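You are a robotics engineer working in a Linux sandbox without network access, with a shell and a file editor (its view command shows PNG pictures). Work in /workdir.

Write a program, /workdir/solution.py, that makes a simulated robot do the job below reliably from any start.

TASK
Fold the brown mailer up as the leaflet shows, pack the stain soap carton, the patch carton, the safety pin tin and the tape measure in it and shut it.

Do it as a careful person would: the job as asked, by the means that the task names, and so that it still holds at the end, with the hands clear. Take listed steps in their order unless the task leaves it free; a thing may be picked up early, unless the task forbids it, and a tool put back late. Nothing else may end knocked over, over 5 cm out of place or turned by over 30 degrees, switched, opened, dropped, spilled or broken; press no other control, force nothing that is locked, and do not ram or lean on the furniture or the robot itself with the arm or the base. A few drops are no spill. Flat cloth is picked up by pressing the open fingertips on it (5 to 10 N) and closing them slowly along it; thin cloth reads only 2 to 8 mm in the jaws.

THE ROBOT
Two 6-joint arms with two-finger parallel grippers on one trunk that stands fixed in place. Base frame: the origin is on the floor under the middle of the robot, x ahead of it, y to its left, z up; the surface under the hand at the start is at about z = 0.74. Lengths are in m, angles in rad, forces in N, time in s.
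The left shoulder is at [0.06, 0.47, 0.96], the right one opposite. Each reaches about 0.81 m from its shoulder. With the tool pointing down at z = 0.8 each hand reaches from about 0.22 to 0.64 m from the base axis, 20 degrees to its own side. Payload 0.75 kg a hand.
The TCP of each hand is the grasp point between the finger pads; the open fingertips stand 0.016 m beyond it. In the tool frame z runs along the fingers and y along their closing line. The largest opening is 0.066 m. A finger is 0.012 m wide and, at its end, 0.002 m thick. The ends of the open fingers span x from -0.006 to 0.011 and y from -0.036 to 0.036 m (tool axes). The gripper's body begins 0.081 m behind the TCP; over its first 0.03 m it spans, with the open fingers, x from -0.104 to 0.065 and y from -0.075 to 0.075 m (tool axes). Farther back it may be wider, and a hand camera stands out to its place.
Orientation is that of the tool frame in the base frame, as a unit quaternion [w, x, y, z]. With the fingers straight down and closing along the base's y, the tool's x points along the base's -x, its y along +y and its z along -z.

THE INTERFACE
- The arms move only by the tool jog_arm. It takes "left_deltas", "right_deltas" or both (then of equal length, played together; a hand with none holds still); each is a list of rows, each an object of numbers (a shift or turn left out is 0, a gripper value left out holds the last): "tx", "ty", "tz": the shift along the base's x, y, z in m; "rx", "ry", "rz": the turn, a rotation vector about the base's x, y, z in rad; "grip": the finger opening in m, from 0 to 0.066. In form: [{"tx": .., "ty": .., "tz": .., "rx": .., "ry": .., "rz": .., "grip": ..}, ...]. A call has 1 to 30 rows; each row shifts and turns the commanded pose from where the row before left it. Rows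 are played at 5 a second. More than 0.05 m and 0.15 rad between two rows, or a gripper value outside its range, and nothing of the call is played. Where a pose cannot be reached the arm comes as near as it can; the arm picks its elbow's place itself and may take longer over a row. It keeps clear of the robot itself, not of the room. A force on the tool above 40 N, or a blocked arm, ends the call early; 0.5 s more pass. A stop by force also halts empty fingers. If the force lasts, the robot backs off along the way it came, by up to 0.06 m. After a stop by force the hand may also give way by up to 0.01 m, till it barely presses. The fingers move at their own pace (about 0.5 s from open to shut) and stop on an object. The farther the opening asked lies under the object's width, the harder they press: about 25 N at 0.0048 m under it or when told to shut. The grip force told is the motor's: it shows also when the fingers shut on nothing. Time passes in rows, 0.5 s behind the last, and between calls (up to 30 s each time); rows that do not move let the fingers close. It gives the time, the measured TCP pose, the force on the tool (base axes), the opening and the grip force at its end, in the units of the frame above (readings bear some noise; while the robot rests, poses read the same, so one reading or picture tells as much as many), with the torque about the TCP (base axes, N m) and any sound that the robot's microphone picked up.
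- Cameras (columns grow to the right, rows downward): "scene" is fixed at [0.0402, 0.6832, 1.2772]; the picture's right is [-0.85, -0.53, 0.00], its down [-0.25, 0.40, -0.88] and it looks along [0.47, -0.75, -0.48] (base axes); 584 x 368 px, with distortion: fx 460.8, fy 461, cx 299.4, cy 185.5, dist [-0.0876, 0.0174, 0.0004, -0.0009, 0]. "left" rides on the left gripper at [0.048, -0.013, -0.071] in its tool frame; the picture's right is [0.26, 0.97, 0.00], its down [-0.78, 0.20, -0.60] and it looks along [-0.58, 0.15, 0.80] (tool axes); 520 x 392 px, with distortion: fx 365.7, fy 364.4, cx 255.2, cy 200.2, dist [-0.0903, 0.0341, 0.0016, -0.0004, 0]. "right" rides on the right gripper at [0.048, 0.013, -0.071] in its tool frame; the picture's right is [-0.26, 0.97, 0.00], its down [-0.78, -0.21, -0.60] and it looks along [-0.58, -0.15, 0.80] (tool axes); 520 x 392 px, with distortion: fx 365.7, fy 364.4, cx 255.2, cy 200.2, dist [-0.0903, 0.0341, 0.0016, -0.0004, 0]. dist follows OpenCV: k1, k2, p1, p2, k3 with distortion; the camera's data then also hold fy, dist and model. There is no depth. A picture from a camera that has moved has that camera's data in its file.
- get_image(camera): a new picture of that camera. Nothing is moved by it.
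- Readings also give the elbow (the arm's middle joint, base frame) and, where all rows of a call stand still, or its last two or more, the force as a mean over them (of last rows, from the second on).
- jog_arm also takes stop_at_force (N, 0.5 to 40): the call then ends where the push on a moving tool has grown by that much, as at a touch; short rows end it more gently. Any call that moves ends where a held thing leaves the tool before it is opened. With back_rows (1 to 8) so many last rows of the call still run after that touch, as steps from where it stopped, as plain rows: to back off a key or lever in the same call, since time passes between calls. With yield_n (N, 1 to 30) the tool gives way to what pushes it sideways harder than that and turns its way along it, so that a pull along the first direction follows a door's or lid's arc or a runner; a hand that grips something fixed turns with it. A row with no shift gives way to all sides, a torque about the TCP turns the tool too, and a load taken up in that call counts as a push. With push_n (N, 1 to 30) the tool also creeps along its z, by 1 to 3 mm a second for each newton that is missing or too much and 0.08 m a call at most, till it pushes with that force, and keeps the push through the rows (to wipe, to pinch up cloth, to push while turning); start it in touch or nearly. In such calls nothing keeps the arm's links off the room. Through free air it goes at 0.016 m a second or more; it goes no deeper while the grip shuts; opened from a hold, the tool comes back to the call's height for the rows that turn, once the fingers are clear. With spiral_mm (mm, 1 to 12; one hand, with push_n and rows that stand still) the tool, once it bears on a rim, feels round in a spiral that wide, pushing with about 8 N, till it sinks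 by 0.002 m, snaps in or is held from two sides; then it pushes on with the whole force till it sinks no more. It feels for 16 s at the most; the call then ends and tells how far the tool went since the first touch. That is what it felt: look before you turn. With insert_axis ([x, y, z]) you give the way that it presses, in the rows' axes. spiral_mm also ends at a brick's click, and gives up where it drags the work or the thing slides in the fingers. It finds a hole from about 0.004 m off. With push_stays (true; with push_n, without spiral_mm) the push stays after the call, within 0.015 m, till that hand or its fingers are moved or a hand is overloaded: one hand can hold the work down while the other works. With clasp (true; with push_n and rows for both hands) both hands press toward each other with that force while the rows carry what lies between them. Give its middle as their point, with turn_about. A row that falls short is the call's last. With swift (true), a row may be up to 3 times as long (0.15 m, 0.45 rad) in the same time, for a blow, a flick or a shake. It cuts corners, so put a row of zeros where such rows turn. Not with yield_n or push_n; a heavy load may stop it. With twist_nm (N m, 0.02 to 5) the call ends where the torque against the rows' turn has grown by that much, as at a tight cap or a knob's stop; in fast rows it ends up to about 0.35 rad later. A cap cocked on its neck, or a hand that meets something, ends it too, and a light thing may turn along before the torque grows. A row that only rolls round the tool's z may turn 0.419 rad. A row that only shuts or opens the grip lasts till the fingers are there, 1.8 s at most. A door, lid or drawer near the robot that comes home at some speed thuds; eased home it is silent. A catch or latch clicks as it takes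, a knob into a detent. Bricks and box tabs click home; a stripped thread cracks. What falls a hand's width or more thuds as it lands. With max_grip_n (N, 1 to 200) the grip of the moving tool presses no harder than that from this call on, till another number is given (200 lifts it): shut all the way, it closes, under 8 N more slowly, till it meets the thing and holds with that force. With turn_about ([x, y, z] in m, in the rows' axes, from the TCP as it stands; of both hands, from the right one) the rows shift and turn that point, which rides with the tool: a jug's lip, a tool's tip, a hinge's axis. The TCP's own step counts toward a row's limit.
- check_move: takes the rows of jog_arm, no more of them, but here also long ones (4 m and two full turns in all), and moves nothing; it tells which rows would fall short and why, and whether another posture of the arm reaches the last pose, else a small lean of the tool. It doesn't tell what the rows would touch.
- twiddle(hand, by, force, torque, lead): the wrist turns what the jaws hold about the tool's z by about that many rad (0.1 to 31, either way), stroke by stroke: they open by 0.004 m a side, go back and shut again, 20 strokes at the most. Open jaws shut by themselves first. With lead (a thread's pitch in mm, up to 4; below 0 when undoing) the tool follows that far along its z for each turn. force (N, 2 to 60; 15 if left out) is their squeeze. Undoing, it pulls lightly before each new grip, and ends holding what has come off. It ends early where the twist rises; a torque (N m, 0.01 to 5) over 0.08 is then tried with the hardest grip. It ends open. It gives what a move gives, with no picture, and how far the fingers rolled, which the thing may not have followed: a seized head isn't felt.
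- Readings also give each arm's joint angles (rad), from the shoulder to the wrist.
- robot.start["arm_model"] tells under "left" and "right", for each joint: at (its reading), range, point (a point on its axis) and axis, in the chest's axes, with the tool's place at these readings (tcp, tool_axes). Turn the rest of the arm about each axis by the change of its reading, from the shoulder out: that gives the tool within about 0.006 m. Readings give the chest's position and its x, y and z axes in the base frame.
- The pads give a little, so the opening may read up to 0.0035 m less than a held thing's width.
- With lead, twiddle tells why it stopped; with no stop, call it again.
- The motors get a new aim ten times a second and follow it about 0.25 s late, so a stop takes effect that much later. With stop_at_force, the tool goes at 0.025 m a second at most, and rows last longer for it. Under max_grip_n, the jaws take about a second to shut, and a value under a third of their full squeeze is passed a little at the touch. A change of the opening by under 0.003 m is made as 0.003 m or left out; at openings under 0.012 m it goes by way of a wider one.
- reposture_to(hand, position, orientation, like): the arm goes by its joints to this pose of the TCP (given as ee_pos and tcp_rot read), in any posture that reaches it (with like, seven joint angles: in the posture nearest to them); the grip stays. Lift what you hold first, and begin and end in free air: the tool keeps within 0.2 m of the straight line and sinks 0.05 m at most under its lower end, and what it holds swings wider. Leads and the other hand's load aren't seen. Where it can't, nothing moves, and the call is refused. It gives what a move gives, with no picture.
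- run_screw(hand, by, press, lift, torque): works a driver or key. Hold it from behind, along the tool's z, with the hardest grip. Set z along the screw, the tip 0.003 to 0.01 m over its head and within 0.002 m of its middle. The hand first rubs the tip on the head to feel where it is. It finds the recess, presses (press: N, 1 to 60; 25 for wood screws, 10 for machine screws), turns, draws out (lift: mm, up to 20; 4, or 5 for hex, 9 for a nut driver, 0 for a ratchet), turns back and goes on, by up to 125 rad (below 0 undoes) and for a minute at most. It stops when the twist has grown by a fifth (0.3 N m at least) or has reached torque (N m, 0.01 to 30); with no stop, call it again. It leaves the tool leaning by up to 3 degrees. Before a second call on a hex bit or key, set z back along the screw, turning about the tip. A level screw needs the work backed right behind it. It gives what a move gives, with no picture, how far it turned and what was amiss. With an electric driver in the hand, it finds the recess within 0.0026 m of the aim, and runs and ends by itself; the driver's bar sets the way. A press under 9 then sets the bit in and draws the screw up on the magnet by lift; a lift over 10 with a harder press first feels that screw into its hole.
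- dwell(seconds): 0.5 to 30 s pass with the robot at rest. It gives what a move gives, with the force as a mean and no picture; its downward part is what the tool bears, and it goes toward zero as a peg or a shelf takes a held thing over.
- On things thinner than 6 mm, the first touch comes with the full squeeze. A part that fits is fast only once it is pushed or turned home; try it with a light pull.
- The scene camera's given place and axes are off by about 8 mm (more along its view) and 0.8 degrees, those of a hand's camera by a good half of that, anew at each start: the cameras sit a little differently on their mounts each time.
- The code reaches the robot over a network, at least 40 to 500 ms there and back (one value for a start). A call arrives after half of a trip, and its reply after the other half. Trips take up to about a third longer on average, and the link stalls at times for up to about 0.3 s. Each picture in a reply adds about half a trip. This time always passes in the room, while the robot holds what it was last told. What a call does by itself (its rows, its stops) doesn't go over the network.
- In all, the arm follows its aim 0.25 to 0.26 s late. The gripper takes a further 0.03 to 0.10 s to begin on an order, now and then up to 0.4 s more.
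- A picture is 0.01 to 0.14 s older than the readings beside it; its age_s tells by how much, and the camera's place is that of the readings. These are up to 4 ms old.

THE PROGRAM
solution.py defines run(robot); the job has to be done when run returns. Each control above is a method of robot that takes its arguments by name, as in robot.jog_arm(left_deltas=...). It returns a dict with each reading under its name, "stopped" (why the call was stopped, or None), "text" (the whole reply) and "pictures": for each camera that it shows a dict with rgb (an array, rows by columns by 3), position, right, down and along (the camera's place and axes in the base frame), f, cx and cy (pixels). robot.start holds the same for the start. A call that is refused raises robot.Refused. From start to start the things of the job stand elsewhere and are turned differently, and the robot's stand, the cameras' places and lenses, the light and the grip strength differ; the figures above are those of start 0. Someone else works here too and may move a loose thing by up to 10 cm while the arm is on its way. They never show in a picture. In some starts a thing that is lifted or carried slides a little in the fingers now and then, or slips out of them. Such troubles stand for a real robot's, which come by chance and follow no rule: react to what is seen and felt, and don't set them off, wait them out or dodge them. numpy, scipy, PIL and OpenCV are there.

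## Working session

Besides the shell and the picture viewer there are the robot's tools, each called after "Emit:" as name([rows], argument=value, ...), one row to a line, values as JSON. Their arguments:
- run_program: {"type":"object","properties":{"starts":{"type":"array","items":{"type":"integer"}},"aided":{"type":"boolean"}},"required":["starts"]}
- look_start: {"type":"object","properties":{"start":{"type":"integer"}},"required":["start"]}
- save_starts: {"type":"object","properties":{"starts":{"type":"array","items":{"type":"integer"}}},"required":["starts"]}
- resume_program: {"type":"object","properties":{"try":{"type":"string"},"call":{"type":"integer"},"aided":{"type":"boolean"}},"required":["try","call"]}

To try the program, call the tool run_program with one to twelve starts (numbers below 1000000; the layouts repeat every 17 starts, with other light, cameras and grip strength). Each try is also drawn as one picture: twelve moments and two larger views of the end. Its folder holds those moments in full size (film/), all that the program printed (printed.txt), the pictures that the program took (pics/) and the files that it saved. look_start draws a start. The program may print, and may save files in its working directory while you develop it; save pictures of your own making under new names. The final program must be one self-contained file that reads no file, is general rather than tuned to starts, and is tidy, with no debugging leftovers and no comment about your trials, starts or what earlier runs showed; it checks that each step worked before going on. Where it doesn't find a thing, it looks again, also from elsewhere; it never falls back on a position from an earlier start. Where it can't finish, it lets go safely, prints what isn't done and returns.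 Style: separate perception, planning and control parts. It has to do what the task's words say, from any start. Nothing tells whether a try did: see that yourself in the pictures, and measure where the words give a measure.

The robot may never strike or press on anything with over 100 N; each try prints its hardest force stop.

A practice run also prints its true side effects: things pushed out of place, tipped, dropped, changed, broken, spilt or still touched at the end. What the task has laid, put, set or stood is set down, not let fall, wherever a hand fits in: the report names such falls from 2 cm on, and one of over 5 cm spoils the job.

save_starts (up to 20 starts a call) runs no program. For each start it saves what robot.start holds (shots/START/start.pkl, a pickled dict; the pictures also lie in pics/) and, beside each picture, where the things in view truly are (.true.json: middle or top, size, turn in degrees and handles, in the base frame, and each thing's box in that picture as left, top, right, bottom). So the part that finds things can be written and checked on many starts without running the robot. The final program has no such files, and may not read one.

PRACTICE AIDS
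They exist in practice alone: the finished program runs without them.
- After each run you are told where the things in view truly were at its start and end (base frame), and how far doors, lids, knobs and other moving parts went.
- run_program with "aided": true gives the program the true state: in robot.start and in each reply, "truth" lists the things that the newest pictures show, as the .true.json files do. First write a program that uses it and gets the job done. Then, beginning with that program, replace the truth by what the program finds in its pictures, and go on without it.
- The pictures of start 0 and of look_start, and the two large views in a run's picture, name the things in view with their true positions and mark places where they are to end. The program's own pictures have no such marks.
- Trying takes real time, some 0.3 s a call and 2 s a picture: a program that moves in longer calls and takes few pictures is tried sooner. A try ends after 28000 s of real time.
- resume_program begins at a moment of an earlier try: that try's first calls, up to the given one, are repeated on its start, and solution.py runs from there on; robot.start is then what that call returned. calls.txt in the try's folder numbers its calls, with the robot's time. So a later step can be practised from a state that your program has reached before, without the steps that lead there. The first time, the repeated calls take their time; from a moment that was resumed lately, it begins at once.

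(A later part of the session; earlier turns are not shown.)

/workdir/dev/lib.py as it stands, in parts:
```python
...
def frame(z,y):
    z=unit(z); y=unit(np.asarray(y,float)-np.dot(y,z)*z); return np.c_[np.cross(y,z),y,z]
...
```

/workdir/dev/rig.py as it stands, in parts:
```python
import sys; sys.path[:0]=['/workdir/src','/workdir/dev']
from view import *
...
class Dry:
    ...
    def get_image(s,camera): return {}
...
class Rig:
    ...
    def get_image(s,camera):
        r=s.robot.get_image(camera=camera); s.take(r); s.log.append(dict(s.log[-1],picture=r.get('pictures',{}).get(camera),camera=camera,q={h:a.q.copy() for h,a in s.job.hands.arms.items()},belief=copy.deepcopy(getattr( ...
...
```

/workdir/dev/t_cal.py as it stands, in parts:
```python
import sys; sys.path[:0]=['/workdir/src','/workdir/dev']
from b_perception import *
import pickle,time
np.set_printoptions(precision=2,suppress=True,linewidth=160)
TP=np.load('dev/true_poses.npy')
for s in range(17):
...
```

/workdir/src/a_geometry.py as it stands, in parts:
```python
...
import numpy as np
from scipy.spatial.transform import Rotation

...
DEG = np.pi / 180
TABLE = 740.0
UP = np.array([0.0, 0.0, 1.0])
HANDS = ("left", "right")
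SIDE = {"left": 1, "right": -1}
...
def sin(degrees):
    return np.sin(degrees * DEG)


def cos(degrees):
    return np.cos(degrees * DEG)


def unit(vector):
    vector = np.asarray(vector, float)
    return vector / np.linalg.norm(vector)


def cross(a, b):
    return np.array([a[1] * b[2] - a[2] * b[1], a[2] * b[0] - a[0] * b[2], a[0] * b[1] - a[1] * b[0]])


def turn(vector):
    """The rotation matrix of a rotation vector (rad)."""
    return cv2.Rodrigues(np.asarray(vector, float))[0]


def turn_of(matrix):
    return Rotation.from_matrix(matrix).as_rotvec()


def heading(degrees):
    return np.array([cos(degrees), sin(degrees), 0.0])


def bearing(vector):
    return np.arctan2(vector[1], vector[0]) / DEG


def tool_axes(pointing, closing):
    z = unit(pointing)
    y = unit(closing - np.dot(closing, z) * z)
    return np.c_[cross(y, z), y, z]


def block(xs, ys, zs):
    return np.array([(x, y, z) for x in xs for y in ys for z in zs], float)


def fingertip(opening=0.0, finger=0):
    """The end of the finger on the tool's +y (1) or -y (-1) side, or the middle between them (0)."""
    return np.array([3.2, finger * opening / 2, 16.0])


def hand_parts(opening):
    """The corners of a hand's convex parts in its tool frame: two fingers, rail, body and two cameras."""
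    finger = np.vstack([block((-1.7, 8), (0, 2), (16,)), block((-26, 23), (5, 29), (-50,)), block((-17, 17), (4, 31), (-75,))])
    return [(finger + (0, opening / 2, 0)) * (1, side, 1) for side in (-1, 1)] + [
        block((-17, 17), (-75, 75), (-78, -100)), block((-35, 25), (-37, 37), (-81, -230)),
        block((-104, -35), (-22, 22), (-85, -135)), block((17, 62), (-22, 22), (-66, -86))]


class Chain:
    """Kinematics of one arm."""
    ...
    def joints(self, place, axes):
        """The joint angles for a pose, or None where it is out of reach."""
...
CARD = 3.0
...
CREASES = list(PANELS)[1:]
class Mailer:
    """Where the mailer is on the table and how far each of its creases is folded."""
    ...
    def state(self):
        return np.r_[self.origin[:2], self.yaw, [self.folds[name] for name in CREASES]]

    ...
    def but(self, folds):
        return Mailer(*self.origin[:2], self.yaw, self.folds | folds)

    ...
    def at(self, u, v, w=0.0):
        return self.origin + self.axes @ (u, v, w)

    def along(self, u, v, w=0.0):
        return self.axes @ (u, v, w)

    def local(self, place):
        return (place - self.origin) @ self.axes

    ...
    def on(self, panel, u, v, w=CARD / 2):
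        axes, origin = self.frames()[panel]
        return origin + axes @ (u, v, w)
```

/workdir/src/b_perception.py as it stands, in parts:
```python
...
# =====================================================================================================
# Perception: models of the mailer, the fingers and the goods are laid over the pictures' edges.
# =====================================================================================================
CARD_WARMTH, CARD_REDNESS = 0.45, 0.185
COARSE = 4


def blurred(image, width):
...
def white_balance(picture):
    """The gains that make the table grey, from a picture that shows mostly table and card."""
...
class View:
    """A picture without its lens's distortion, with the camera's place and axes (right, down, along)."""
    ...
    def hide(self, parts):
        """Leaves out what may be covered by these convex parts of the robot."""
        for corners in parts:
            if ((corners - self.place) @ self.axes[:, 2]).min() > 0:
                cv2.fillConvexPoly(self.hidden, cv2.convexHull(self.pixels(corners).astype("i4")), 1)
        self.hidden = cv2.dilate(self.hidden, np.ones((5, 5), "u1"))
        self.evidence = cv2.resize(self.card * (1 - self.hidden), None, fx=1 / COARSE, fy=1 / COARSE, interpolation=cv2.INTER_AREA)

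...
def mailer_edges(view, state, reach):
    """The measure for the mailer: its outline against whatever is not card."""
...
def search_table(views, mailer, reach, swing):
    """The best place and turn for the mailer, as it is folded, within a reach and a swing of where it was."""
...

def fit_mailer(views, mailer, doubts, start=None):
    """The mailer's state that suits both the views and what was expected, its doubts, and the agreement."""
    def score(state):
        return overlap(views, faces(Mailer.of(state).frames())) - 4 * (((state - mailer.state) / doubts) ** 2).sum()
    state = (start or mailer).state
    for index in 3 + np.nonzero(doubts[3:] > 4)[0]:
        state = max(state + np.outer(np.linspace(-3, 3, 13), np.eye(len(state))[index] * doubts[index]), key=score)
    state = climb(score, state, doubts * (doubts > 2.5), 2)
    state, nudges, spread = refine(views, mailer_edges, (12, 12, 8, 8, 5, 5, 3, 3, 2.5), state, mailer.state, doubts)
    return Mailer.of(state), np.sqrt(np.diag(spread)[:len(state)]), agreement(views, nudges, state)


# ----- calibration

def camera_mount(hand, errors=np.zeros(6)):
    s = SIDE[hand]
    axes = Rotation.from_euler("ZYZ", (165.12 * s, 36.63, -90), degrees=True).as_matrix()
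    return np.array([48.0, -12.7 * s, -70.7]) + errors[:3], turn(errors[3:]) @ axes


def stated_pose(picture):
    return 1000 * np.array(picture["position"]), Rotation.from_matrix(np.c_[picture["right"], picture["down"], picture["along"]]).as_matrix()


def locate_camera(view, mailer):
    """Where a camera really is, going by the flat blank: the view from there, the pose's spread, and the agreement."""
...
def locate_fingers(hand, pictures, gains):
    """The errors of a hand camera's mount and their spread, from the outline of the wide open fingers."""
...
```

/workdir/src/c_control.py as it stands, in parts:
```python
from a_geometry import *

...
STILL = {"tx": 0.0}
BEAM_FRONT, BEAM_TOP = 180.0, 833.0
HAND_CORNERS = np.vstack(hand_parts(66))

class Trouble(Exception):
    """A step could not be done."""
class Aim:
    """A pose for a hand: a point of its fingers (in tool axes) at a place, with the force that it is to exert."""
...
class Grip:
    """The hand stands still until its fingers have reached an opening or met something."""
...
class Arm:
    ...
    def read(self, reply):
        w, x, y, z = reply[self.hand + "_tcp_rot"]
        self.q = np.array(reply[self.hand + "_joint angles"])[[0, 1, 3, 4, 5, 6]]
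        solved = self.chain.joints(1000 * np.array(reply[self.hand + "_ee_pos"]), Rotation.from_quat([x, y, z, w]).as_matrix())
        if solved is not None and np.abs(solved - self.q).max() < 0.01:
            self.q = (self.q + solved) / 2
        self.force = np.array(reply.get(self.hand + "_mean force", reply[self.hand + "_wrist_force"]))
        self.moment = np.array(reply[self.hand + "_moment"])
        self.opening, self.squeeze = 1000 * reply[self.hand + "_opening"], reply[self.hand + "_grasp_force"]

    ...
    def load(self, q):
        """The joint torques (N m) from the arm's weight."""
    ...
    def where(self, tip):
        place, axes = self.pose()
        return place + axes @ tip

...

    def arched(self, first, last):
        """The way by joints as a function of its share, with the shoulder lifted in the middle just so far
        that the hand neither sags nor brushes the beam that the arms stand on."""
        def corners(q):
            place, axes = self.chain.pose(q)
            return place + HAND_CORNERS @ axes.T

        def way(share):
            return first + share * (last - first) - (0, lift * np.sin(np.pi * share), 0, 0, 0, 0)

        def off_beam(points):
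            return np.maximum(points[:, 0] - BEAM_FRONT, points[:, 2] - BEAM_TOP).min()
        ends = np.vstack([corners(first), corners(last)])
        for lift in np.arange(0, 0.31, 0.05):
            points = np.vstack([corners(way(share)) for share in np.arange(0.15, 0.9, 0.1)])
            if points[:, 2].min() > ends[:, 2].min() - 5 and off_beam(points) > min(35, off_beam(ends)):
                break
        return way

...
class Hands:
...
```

```bash
cd /workdir && python3 - <<'E'
p='src/a_geometry.py'; s=open(p).read()
s=s.replace('''TABLE = 740.0
''','''TABLE = 740.0
BEAM_FRONT, BEAM_TOP = 180.0, 833.0
''')
open(p,'w').write(s)
p='src/c_control.py'; s=open(p).read()
s=s.replace("BEAM_FRONT, BEAM_TOP = 180.0, 833.0\n","").replace("from a_geometry import *","from b_perception import *")
open(p,'w').write(s)
E
cat >> src/b_perception.py <<'E'


class Eyes:
    """The three cameras, placed by the arms' readings and by what the calibration found."""
    BEAM = [block((60, BEAM_FRONT), (y, y + 80), (790, BEAM_TOP)) for y in range(-560, 500, 80)]
    ARM_DOUBTS = np.r_[DEG * np.array([1.5, 1.5, 1.5, 3, 3, 3]), 8, 8, 8, np.full(3, 0.5 * DEG), DEG * np.array([0, 0.2, 0.2, 1.5, 1.5, 1.5])]

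    def __init__(self, robot, arms):
        self.robot, self.arms = robot, arms
        self.gains = {camera: white_balance(picture) for camera, picture in robot.start["pictures"].items()}
        self.mounts, self.scene = {hand: np.zeros(6) for hand in HANDS}, stated_pose(robot.start["pictures"]["scene"])

    def picture(self, camera):
        return self.robot.get_image(camera=camera)["pictures"][camera]

    def readings(self, hand, picture):
        """The joint readings that belong to a picture."""
        (place, axes), (offset, slant) = stated_pose(picture), camera_mount(hand)
        q = self.arms[hand].chain.joints(place - axes @ slant.T @ offset, axes @ slant.T)
        return self.arms[hand].q if q is None else q

    def camera_pose(self, hand, q, errors, mount):
        (place, axes), (offset, slant) = self.arms[hand].pose(q, errors), camera_mount(hand, mount)
        return place + axes @ offset, axes @ slant

    def view(self, camera, doubt, picture=None):
        picture = picture or self.picture(camera)
        if camera == "scene":
            pose = self.scene
        else:
            pose = self.camera_pose(camera, self.readings(camera, picture), self.arms[camera].errors, self.mounts[camera])
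        view, parts = View(picture, self.gains[camera], *pose, doubt), list(self.BEAM)
        for hand, arm in self.arms.items():
            place, axes = arm.pose()
            parts += [place + corners @ axes.T for corners in hand_parts(arm.opening)[:2 if hand == camera else 6]]
        view.hide(parts)
        return view

    def sighting(self, hand, mailer):
        """A picture of the flat blank from a hand, with the camera's pose that it shows."""
        picture = self.picture(hand)
        return picture, *locate_camera(self.view(hand, (15, 4), picture), mailer)

    def calibrate(self, sightings, mailer):
        """Fits the errors of both arms and their cameras' mounts, and the blank's true place, to the sightings."""
        floor, terms = np.diag(np.repeat([0.5, 0.1 * DEG], 3) ** 2), []
        for hand, some in sightings.items():
            good = [(self.readings(hand, picture), view, np.linalg.cholesky(np.linalg.inv(spread + floor)))
                    for picture, view, spread, (count, share) in some if count > 40 and share > 0.7]
            if len(good) < 5:
                return None
            mount, spread = locate_fingers(hand, [picture for picture, *_ in some], self.gains[hand])
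            terms.append((hand, good, mount, np.linalg.cholesky(np.linalg.inv(spread))))
        scales = np.r_[np.tile(np.r_[self.ARM_DOUBTS, 4, 4, 4, np.full(3, 0.4 * DEG)], 2), 50, 50, 10]

        def residuals(x):
            *errors, shift = np.split(x * scales, [24, 48])
            blank, rows = Mailer(*(mailer.state[:3] + shift)), [x]
            back = mailer.axes @ blank.axes.T
            for (hand, good, mount, weights), error in zip(terms, errors):
                rows.append((error[18:] - mount) @ weights)
                for q, view, weights in good:
                    place, axes = self.camera_pose(hand, q, error[:18], error[18:])
                    rows.append(np.r_[mailer.at(*blank.local(place)) - view.place, turn_of(back @ axes @ view.axes.T)] @ weights)
            return np.concatenate(rows)
        rough = least_squares(residuals, np.zeros(len(scales)), loss="soft_l1", f_scale=2, max_nfev=15)
        self.report = least_squares(residuals, rough.x, loss="cauchy", f_scale=2.5, max_nfev=10)
        *errors, shift = np.split(self.report.x * scales, [24, 48])
        for hand, error in zip(sightings, errors):
            self.arms[hand].errors, self.mounts[hand] = error[:18], error[18:]
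        blank = Mailer(*(mailer.state[:3] + shift))
        view = locate_camera(self.view("scene", (10, 1)), blank)[0]
        self.scene = view.place, view.axes
        return blank
E
sed -i 's/^from scipy.spatial.transform import Rotation/from scipy.optimize import least_squares\nfrom scipy.spatial.transform import Rotation/' src/a_geometry.py
cat > dev/design.py <<'E'
import sys; sys.path[:0]=['/workdir/src','/workdir/dev']
from rig import *
import itertools
TP=np.load('dev/true_poses.npy')*[1e3,1e3,1/DEG]; d=Dry(); H=Hands(d); E=Eyes(d,H.arms); pic=d.start['pictures']['left']; rng=np.random.default_rng(0)
def aim(hand,m,x,y,z,u,v,roll):
    off,sl=camera_mount(hand); c=np.array([x,y,TABLE+z]); al=unit(m.at(u,v)-c); ax=tool_axes(al,heading(roll))@sl.T
    return c-ax@off,ax
L=load(60); W={h:[] for h in HANDS}
for e in L[1:]:
    for h in HANDS:
        if 'cmd' in e:
            q=e['cmd'][h][1]; p,R=Chain(h).pose(q)
            if p[2]<TABLE+170 and abs(p[1]+150)<420 and all(np.abs(q-w).max()>0.2 for w in W[h]): W[h].append(q)
SC=np.r_[E.ARM_DOUBTS,4,4,4,np.full(3,0.4*DEG),50,50,10*DEG]; base=View(pic,E.gains['left'],np.zeros(3),np.eye(3),(15,4))
def rel(x,m,p,R=None):
    T=turn(UP*x[26]); return T.T@(p-m.origin-[x[24],x[25],0]),(None if R is None else T.T@R)
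def jac(f): 
    return np.array([f(SC*e*1e-3)*1e3 for e in np.eye(27)]).T
def info(h,m,q):
    c,R=E.camera_pose(h,q,np.zeros(18),np.zeros(6)); v=copy.copy(base); v.place,v.axes=c,R; v.hidden=np.zeros(v.shape,'f4'); v.card=np.ones(v.shape,'f4')
    p,T=H[h].chain.pose(q); v.hide(E.BEAM+[p+k@T.T for k in hand_parts(66)[:2]]); P,_,S,_=mailer_edges(v,m.state,3)
    if len(P)<70: return None
    J=np.c_[S,np.cross(P-c,S)]; Wt=np.linalg.inv(np.linalg.inv(0.3*J.T@J+np.diag(v.doubt**-2))+np.diag(np.repeat([0.5,0.1*DEG],3)**2)); c0,R0=rel(np.zeros(27),m,c,R)
    def f(x): a,B=rel(x,m,*E.camera_pose(h,q,x[:18],x[18:24])); return np.r_[a-c0,turn_of(B@R0.T)]
    G=jac(f); return G.T@Wt@G
for h in HANDS:
    s=SIDE[h]; A=H[h]; MS=[Mailer(*TP[i]) for i in(0,7,13)]; ALL=[Mailer(*t) for t in TP]
    def tip(q):
        def g(x): p,R=A.pose(q,x[:18]); return rel(x,MS[0],p+R@fingertip())[0]
        g0=g(np.zeros(27)); return jac(lambda x:g(x)-g0)
    G=np.vstack([tip(q) for q in W[h]]); Q=G.T@G/len(W[h]); I0=np.eye(27); I0[18:24,18:24]+=np.linalg.inv(locate_fingers(h,[d.start['pictures'][h]],E.gains[h])[1])*np.outer(SC[18:24],SC[18:24])
    C=[]
    while len(C)<350:
        c=(rng.integers(23,53)*10,-100+s*rng.integers(6,46)*10,rng.integers(14,36)*10,rng.integers(-2,11)*20,rng.integers(-6,7)*20,rng.integers(-12,12)*15); qs=[]
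        for m in ALL:
            p,R=aim(h,m,*c); q=A.chain.joints(p,R); K=p+HAND_CORNERS@R.T
            if q is None or not(0.3<q[4]<1.95 and abs(q[3])<1.7 and abs(q[5])<2.4 and q[2]>0.5 and q[2]<2.8) or K[:,2].min()<TABLE+85 or K[:,0].max()>590 or (s*(K[:,1]+100)).min()<35 or np.maximum(K[:,0]-180,K[:,2]-833).min()<55 or np.linalg.norm(p-200*R[:,2]-A.chain.shoulder)>580: break
            qs.append(q)
        else:
            I=[info(h,m,qs[i]) for m,i in zip(MS,(0,7,13))]
            if all(i is not None for i in I): C.append((c,qs[0],np.array(I)))
    cost=lambda S:np.sqrt(np.mean([np.trace(np.linalg.solve(I,Q)) for I in I0+sum(C[i][2] for i in S)]))
    S=[]
    for n in range(14): S.append(min(set(range(len(C)))-set(S),key=lambda i:cost(S+[i]))); print(n+1,'%.2f'%cost(S),end='; ')
    q0=np.array(d.start[h+'_joint angles'])[[0,1,3,4,5,6]]
    def trip(S): q=np.array([q0]+[C[i][1] for i in S]); return np.abs(np.diff(q,axis=0)).max(1).sum()
    S=S[:10]; tot=lambda S:cost(S)+0.012*trip(S)
    for it in range(3):
        for k in range(10): S[k]=min(set(range(len(C)))-set(S[:k]+S[k+1:]),key=lambda i:tot(S[:k]+[i]+S[k+1:]))
        for _ in range(3000):
            a,b=sorted(rng.integers(0,11,2)); T=S[:a]+S[a:b][::-1]+S[b:] if rng.random()<.5 else (S[:a]+S[a+1:b]+S[a:a+1]+S[b:] if b>a else S)
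            if trip(T)<trip(S): S=T
    print('\n',h,len(W[h]),cost(S),trip(S),[tuple(map(int,C[i][0])) for i in S]); print(np.array([C[i][1] for i in S]).T)
E
time python3 dev/design.py
```

```text
1 10.35; 2 4.44; 3 3.28; 4 3.05; 5 2.93; 6 2.87; 7 2.83; 8 2.80; 9 2.78; 10 2.77; 11 2.76; 12 2.75; 13 2.74; 14 2.74; 
 left 39 2.776359080453718 6.116717489444385 [(270, 60, 260, 20, 120, 0), (270, 20, 350, 140, 40, 15), (410, 270, 330, 140, 80, 45), (370, 130, 190, 80, 60, 15), (280, 40, 210, 80, -120, 30), (280, 330, 190, 160, -40, 60), (510, 80, 210, 180, -120, -120), (430, 140, 220, 40, 60, -120), (270, 290, 350, 40, 100, -135), (240, 100, 290, 80, -20, -150)]
[[ 0.9  0.9  0.2  0.6  0.8  0.1  0.8  0.8  1.1  1.4]
 [ 0.4  0.4  0.4  0.7  0.6  0.5  0.7  0.4 -0.4  0.2]
 [ 1.5  1.3  1.6  1.5  1.7  2.3  1.3  1.6  2.3  1.9]
 [ 0.4  0.5  1.2  1.2  1.6  1.4  0.2 -0.  -0.8 -1.3]
 [ 1.1  1.1  1.6  1.2  1.   1.5  0.5  0.7  0.8  1. ]
 [ 0.4  0.7 -0.  -0.4 -0.5 -1.1 -1.8 -1.5 -0.9 -0.4]]
1 12.39; 2 4.73; 3 3.67; 4 3.33; 5 3.12; 6 3.03; 7 2.98; 8 2.96; 9 2.94; 10 2.92; 11 2.91; 12 2.90; 13 2.89; 14 2.88; 
 right 43 2.9480332240228106 6.9705413234567715 [(510, -300, 330, 180, 0, -90), (410, -500, 260, 40, -40, -90), (400, -250, 210, 100, 120, -15), (260, -520, 340, 200, 100, 15), (230, -430, 190, 120, 40, -45), (260, -550, 190, 100, -80, 15), (460, -420, 220, 200, 0, 75), (320, -320, 280, -40, -120, 120), (260, -320, 340, 140, -20, 105), (240, -410, 220, 160, -60, 75)]
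[[ 0.1 -0.4  0.3 -0.5 -0.4 -0.5  0.2  0.8  1.1  0.9]
 [ 0.4  0.5  0.6 -0.2  0.2  0.2  0.3 -0.  -0.2 -0.4]
 [ 1.5  2.   1.6  2.1  2.5  2.2  1.8  2.1  2.2  2.7]
 [ 1.   1.2  0.9  0.6  1.1  0.6  0.1 -0.4 -0.8 -1. ]
 [ 1.3  1.8  1.3  1.7  1.4  1.5  0.9  1.2  1.3  0.8]
 [ 1.   0.5 -0.4 -1.  -1.2 -1.4 -1.5 -1.4 -0.6  0.1]]
real	0m34.699s
user	0m33.977s
sys	0m0.190s
```

```bash
cd /workdir && sed -i 's/T.T@(p-m.origin-\[x\[24\],x\[25\],0\])/T.T@(p-np.array([300,-150,740])-[x[24],x[25],0])/; s/0.012\*trip/0.015*trip/; s/S=S\[:10\]/S=S[:11]/; s/for k in range(10)/for k in range(11)/; s/rng.integers(0,11,2)/rng.integers(0,12,2)/; s/len(C)<350/len(C)<600/' dev/design.py && python3 dev/design.py
```

```text
1 8.87; 2 3.25; 3 1.88; 4 1.30; 5 1.09; 6 0.99; 7 0.91; 8 0.84; 9 0.80; 10 0.76; 11 0.73; 12 0.70; 13 0.68; 14 0.66; 
 left 39 0.7429729437342845 9.609300262889127 [(340, 70, 240, 20, 60, 0), (310, 180, 170, 20, 0, -90), (280, 350, 300, 40, -60, -105), (330, 100, 230, 100, 60, -135), (240, 100, 290, 80, -20, -150), (430, 140, 220, 40, 60, -120), (510, 80, 210, 180, -120, -120), (290, 310, 190, 140, 40, 60), (270, 40, 210, 20, -100, 0), (510, 230, 320, 160, 100, 90), (460, 30, 230, 40, 100, 105)]
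[[ 0.7  0.9  0.7  1.2  1.4  0.8  0.8  0.1  0.8  0.2  0.7]
 [ 0.7  0.2 -0.6  0.4  0.2  0.4  0.7  0.5  0.6  0.5  0.7]
 [ 1.2  2.1  2.5  1.8  1.9  1.6  1.3  2.3  1.6  1.6  1.5]
 [ 0.8  0.1  0.1 -1.2 -1.3 -0.   0.2  1.4  1.2  1.6  1.3]
 [ 1.4  0.3  0.5  0.8  1.   0.7  0.5  1.5  1.   1.3  0.7]
 [ 0.1 -1.  -1.6 -0.4 -0.4 -1.5 -1.8 -1.  -0.4  0.7  1.5]]
1 11.45; 2 3.83; 3 2.46; 4 1.82; 5 1.43; 6 1.22; 7 1.10; 8 1.00; 9 0.93; 10 0.88; 11 0.84; 12 0.80; 13 0.77; 14 0.74; 
 right 43 0.8354705119672664 8.217814124999581 [(390, -210, 260, 180, -80, -15), (330, -360, 210, 120, -100, 105), (260, -340, 260, 140, 0, 120), (260, -370, 230, 100, 0, 75), (270, -550, 190, 120, 20, -60), (280, -310, 270, 20, 80, -90), (510, -210, 320, 180, 80, -90), (500, -240, 240, 40, 80, -105), (470, -540, 180, 60, 100, -180), (270, -550, 280, 0, -40, -150), (280, -490, 350, 140, 40, -165)]
[[ 0.6  0.8  1.1  0.8 -0.6  0.1  0.3  0.2 -0.5 -1.  -0.6]
 [ 0.5  0.1 -0.2 -0.3  0.5  0.1  0.4  0.5  0.4 -0.2 -0.8]
 [ 1.4  2.4  2.5  2.5  2.1  2.6  1.5  1.8  2.2  2.7  2.8]
 [ 0.1 -1.  -1.2 -0.6  0.8  1.6  1.   1.4  1.5  1.2  1.5]
 [ 1.5  0.8  1.   0.7  1.8  1.3  1.1  1.1  1.2  1.5  1. ]
 [ 0.6 -0.4 -0.1 -0.3 -1.  -0.1  1.1  1.3  1.7  1.2  1.7]]
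```

```bash
cd /workdir && df -h . | tail -1 && du -sh runs && cp -r src dev/src_060 && cat > src/d_skills.py <<'E'
from c_control import *


# =====================================================================================================
# Planning, first part: skills that are told in the mailer's frame.
# =====================================================================================================

OPEN = 66.0

# Camera place (x, y, height), the spot on the blank that it looks at (u, v), and the heading of the picture's down.
CALIBRATION_VIEWS = {
    "left": [(340, 70, 240, 20, 60, 0), (310, 180, 170, 20, 0, -90), (280, 350, 300, 40, -60, -105), (330, 100, 230, 100, 60, -135),
             (240, 100, 290, 80, -20, -150), (430, 140, 220, 40, 60, -120), (510, 80, 210, 180, -120, -120),
             (290, 310, 190, 140, 40, 60), (270, 40, 210, 20, -100, 0), (510, 230, 320, 160, 100, 90), (460, 30, 230, 40, 100, 105)],
    "right": [(390, -210, 260, 180, -80, -15), (330, -360, 210, 120, -100, 105), (260, -340, 260, 140, 0, 120),
              (260, -370, 230, 100, 0, 75), (270, -550, 190, 120, 20, -60), (280, -310, 270, 20, 80, -90),
              (510, -210, 320, 180, 80, -90), (500, -240, 240, 40, 80, -105), (470, -540, 180, 60, 100, -180),
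              (270, -550, 280, 0, -40, -150), (280, -490, 350, 140, 40, -165)],
}


class Skills:
    def __init__(self, robot):
        self.hands = Hands(robot)
        self.eyes = Eyes(robot, self.hands.arms)
        self.mailer, self.doubts, self.holds = Mailer(310, -170, 0), np.ones(3 + len(CREASES)), {}

    def move(self, aims, **options):
        return self.hands.move(aims, **options)

    # ----- looking

    @staticmethod
    def viewpoint(hand, place, target, down=None):
        """The aim that puts a hand's camera at a place, looking at a target."""
        offset, slant = camera_mount(hand)
        axes = tool_axes(target - place, heading(bearing(target - place) if down is None else down)) @ slant.T
        return Aim(place - axes @ offset, axes, grip=OPEN, by_joints=True)

    def park(self, hand, away=400):
        return self.viewpoint(hand, self.mailer.origin + (-40, SIDE[hand] * away, 300), self.mailer.at(20, SIDE[hand] * 40, 20))

    def calibrate(self):
        """Finds the flat blank, and learns from many pictures of it where the arms and cameras really are."""
        for attempt in range(3):
            views = [self.eyes.view(camera, (10, 1 if camera == "scene" else 3)) for camera in CAMERAS]
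            self.mailer = search_table(views, Mailer(310, -170, 0), 175 + 70 * attempt, 45)
            sightings = {hand: [] for hand in HANDS}
            for pair in zip(*CALIBRATION_VIEWS.values()):
                aims = {hand: self.viewpoint(hand, np.array([x, y, TABLE + z]), self.mailer.at(u, v), down)
                        for hand, (x, y, z, u, v, down) in zip(HANDS, pair)}
                aims = {hand: [aim] for hand, aim in aims.items() if self.hands[hand].reaches(aim)}
                if aims:
                    self.move(aims, wait=0.2, free=aims)
                for hand in aims:
                    sightings[hand].append(self.eyes.sighting(hand, self.mailer))
            self.move({hand: [self.park(hand)] for hand in HANDS}, free=HANDS)
            blank = self.eyes.calibrate(sightings, self.mailer)
            if blank:
                self.mailer = blank
                return
        raise Trouble("the flat mailer was not found")

    def expect(self, folds, doubt=8):
        self.mailer = self.mailer.but(folds)
        for name in folds:
            self.doubts[3 + CREASES.index(name)] = doubt

    def look(self, drift=3):
        """Brings the mailer's state up to date. It may have drifted by some mm, or somebody may have moved it."""
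        views = [self.eyes.view(camera, (2.5, 0.8) if camera in self.holds else (1.5, 0.2) if camera == "scene" else (0.7, 0.2)) for camera in CAMERAS]
        doubts = np.hypot(self.doubts, np.r_[drift, drift, drift / 2, np.full(len(CREASES), 1.0)])
        self.mailer, self.doubts, agreed = track_mailer(views, self.mailer, doubts)
        return agreed

    def approach(self, hand, way):
        """Goes a way that ends short of the mailer, and again if a look from there shows the mailer elsewhere."""
        for _ in range(3):
            aims = way()
            self.move({hand: aims}, free=[hand])
            self.look()
            if np.linalg.norm(way()[-1].place - aims[-1].place) < 12:
                return

    # ----- poses

    def tool(self, lean, toward, closing=None):
        """Tool axes that point down, leaning toward a heading in the mailer's frame."""
        yaw = self.mailer.yaw
        closing = toward + 90 if closing is None else closing
        return tool_axes(sin(lean) * heading(yaw + toward) - cos(lean) * UP, heading(yaw + closing))

    def lean_to_reach(self, hand, place, toward, least):
        """The smallest lean with which the arm is not stretched out at the place."""
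        for lean in range(least, 60):
            if self.hands[hand].stretch(Aim(place, self.tool(lean, toward), fingertip())) < 578:
                break
        return lean

    def rise(self, hand, height, grip=None):
        """The aim straight above the hand, with its fingertips at a height over the table."""
        place, axes = self.hands[hand].pose(self.hands[hand].goal)
        place = place + axes @ fingertip()
        return Aim(np.r_[place[:2], max(place[2], TABLE + height)], axes, fingertip(), grip)

    def over(self, hand, u, v, w):
        return Aim(self.mailer.at(u, v, w), self.tool(0, 0), fingertip(), by_joints=True)

    # ----- holding the mailer down

    def hold_way(self, hand, u, v, toward, lean=0, opening=50, over=60, closing=None, w=CARD):
        """The way to a spot just over the place where two fingertips are to hold the mailer down."""
        place = self.mailer.at(u, v, w)
        axes = self.tool(self.lean_to_reach(hand, place, toward, lean), toward, closing)
        self.holds[hand] = place, axes
        return [Aim(place - over / -axes[2, 2] * axes[:, 2], axes, fingertip(), opening, by_joints=True),
                Aim(place + 14 * UP, axes, fingertip(), pace=30)]

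    def pressing(self, hand, force=15, push=np.zeros(3), pace=8):
        place, axes = self.holds[hand]
        return Aim(place, axes, fingertip(), push=push - force * UP, pace=pace)

    def press_way(self, hand, force=18):
        return [self.pressing(hand, 0), self.pressing(hand, force)]

    def unhold_way(self, hand, height=60):
        place, axes = self.holds.pop(hand)
        return [Aim(place + 10 * UP, axes, fingertip(), pace=10), Aim(place - height / -axes[2, 2] * axes[:, 2], axes, fingertip())]

    def drag(self, u, v, x, y, yaw):
        """The right fingertips press on the mailer and slide it towards a new place."""
        self.move({"right": self.hold_way("right", u, v, 45, opening=OPEN, closing=90) + self.press_way("right", 8)})
        (place, axes), start = self.holds["right"], self.mailer
        self.mailer = Mailer(x, y, yaw, start.folds)
        self.holds["right"] = self.mailer.at(u, v, CARD), self.mailer.axes @ start.axes.T @ axes
        self.move({"right": [self.pressing("right", 8, 4 * unit(self.holds["right"][0] - place), 15), self.pressing("right", 8)]})
        self.move({"right": self.unhold_way("right", 100)}, free=["right"])
        self.look(25)

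    # ----- getting a flat flap off the table

    def pry_aim(self, panel, edge, side, span, finger, tilt, opening, grip=None, up=0, force=0, heel=None, **how):
        out = self.mailer.along(0, side)
        heel = self.mailer.on(panel, *edge, CARD) - span * out if heel is None else heel
        axes = turn(cross(out, UP) * tilt * DEG) @ tool_axes(-UP, finger * out)
        return Aim(heel + up * UP, axes, fingertip(opening, -finger), grip, -force * UP, **how)

    def pry(self, panel, edge, depth, angle=45, gap=7, force=14):
        """One right fingertip (the heel) presses at a flat side flap's crease, the other (the toe) squeezes its edge,
        and the hand tilts. The crease keeps the flap off the table afterwards."""
        arm, side, span = self.hands["right"], np.sign(edge[1]), min(depth + 1, OPEN - gap)
        wide, heel = span + gap, None

        def aim(*where, **how):
            return self.pry_aim(panel, edge, side, span, side, *where, heel=heel, **how)

        self.approach("right", lambda: [aim(1, wide, wide, 75, by_joints=True)])
        self.move({"right": [aim(1, wide, up=10, pace=30), aim(1, wide, pace=6), aim(1, wide, force=force)]}, max_grip_n=8)
        heel = arm.where(fingertip(wide, -side))
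        self.move({"right": [Aim(heel + self.mailer.along(0, side * wide, -CARD), aim(-6, wide).axes, fingertip(wide, side),
                                 push=-force * UP, twist=0.06, leaning=True)]})
        level = 0.4 - (heel[2] - arm.where(fingertip(wide, side))[2]) / wide / DEG
        self.move({"right": [aim(level, wide, force=force, twist=0.04, leaning=True), aim(level, wide, force=force, leaning=True),
                             aim(level, span - 3, span - 16, force=force, leaning=True)]}, wait=0.8)
        caught = arm.opening
        heel = arm.where(fingertip(caught, -side))
        self.move({"right": [aim(2, caught, force=force, twist=0.04, leaning=True), aim(angle, caught, force=force, twist=0.11)]}, wait=0.2)
        held = arm.opening > caught - 3.5
        self.move({"right": [aim(0.6 * angle, caught, force=3), aim(0.6 * angle, wide, wide, 1), Grip(wide),
                             aim(0.6 * angle, wide, up=8), aim(0.6 * angle, wide, up=60)]}, free=["right"])
        self.expect({panel: 0.55 * (angle - 9.5) * held})
        self.look()
E
python3 - <<'E'
p='src/c_control.py'; s=open(p).read()
s=s.replace('''    def arched(self, first, last):''','''    def stretch(self, aim):
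        """How far the wrist is from the shoulder at an aim."""
        return np.linalg.norm(aim.place - Chain.HAND * aim.axes[:, 2] - self.chain.shoulder)

    def reaches(self, aim):
        return self.stretch(aim) < 590 and self.chain.joints(aim.place, aim.axes) is not None

    def arched(self, first, last):''')
open(p,'w').write(s)
p='src/b_perception.py'; s=open(p).read()
s=s.replace('''COARSE = 4
''','''COARSE = 4
CAMERAS = ("scene", "left", "right")
''')
s=s.replace("def fit_mailer(views, mailer, doubts, start=None):","def fit_mailer(views, mailer, doubts):").replace("(start or mailer).state","mailer.state")
s=s.replace('''# ----- calibration
''','''def track_mailer(views, mailer, doubts):
    """As fit_mailer, but where the outline doesn't agree, the mailer is also looked for round about."""
    found = fit_mailer(views, mailer, doubts)
    if found[2][1] < 0.6:
        other = fit_mailer(views, search_table(views, mailer, 105, 30), np.r_[8, 8, 4, doubts[3:]])
        if other[2][1] > found[2][1] + 0.1 and np.prod(other[2]) > np.prod(found[2]):
            return other
    return found


# ----- calibration
''')
open(p,'w').write(s)
E
```

```text
/dev/vda        252G  2.5G   79G   4% /
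1.1G	runs
```

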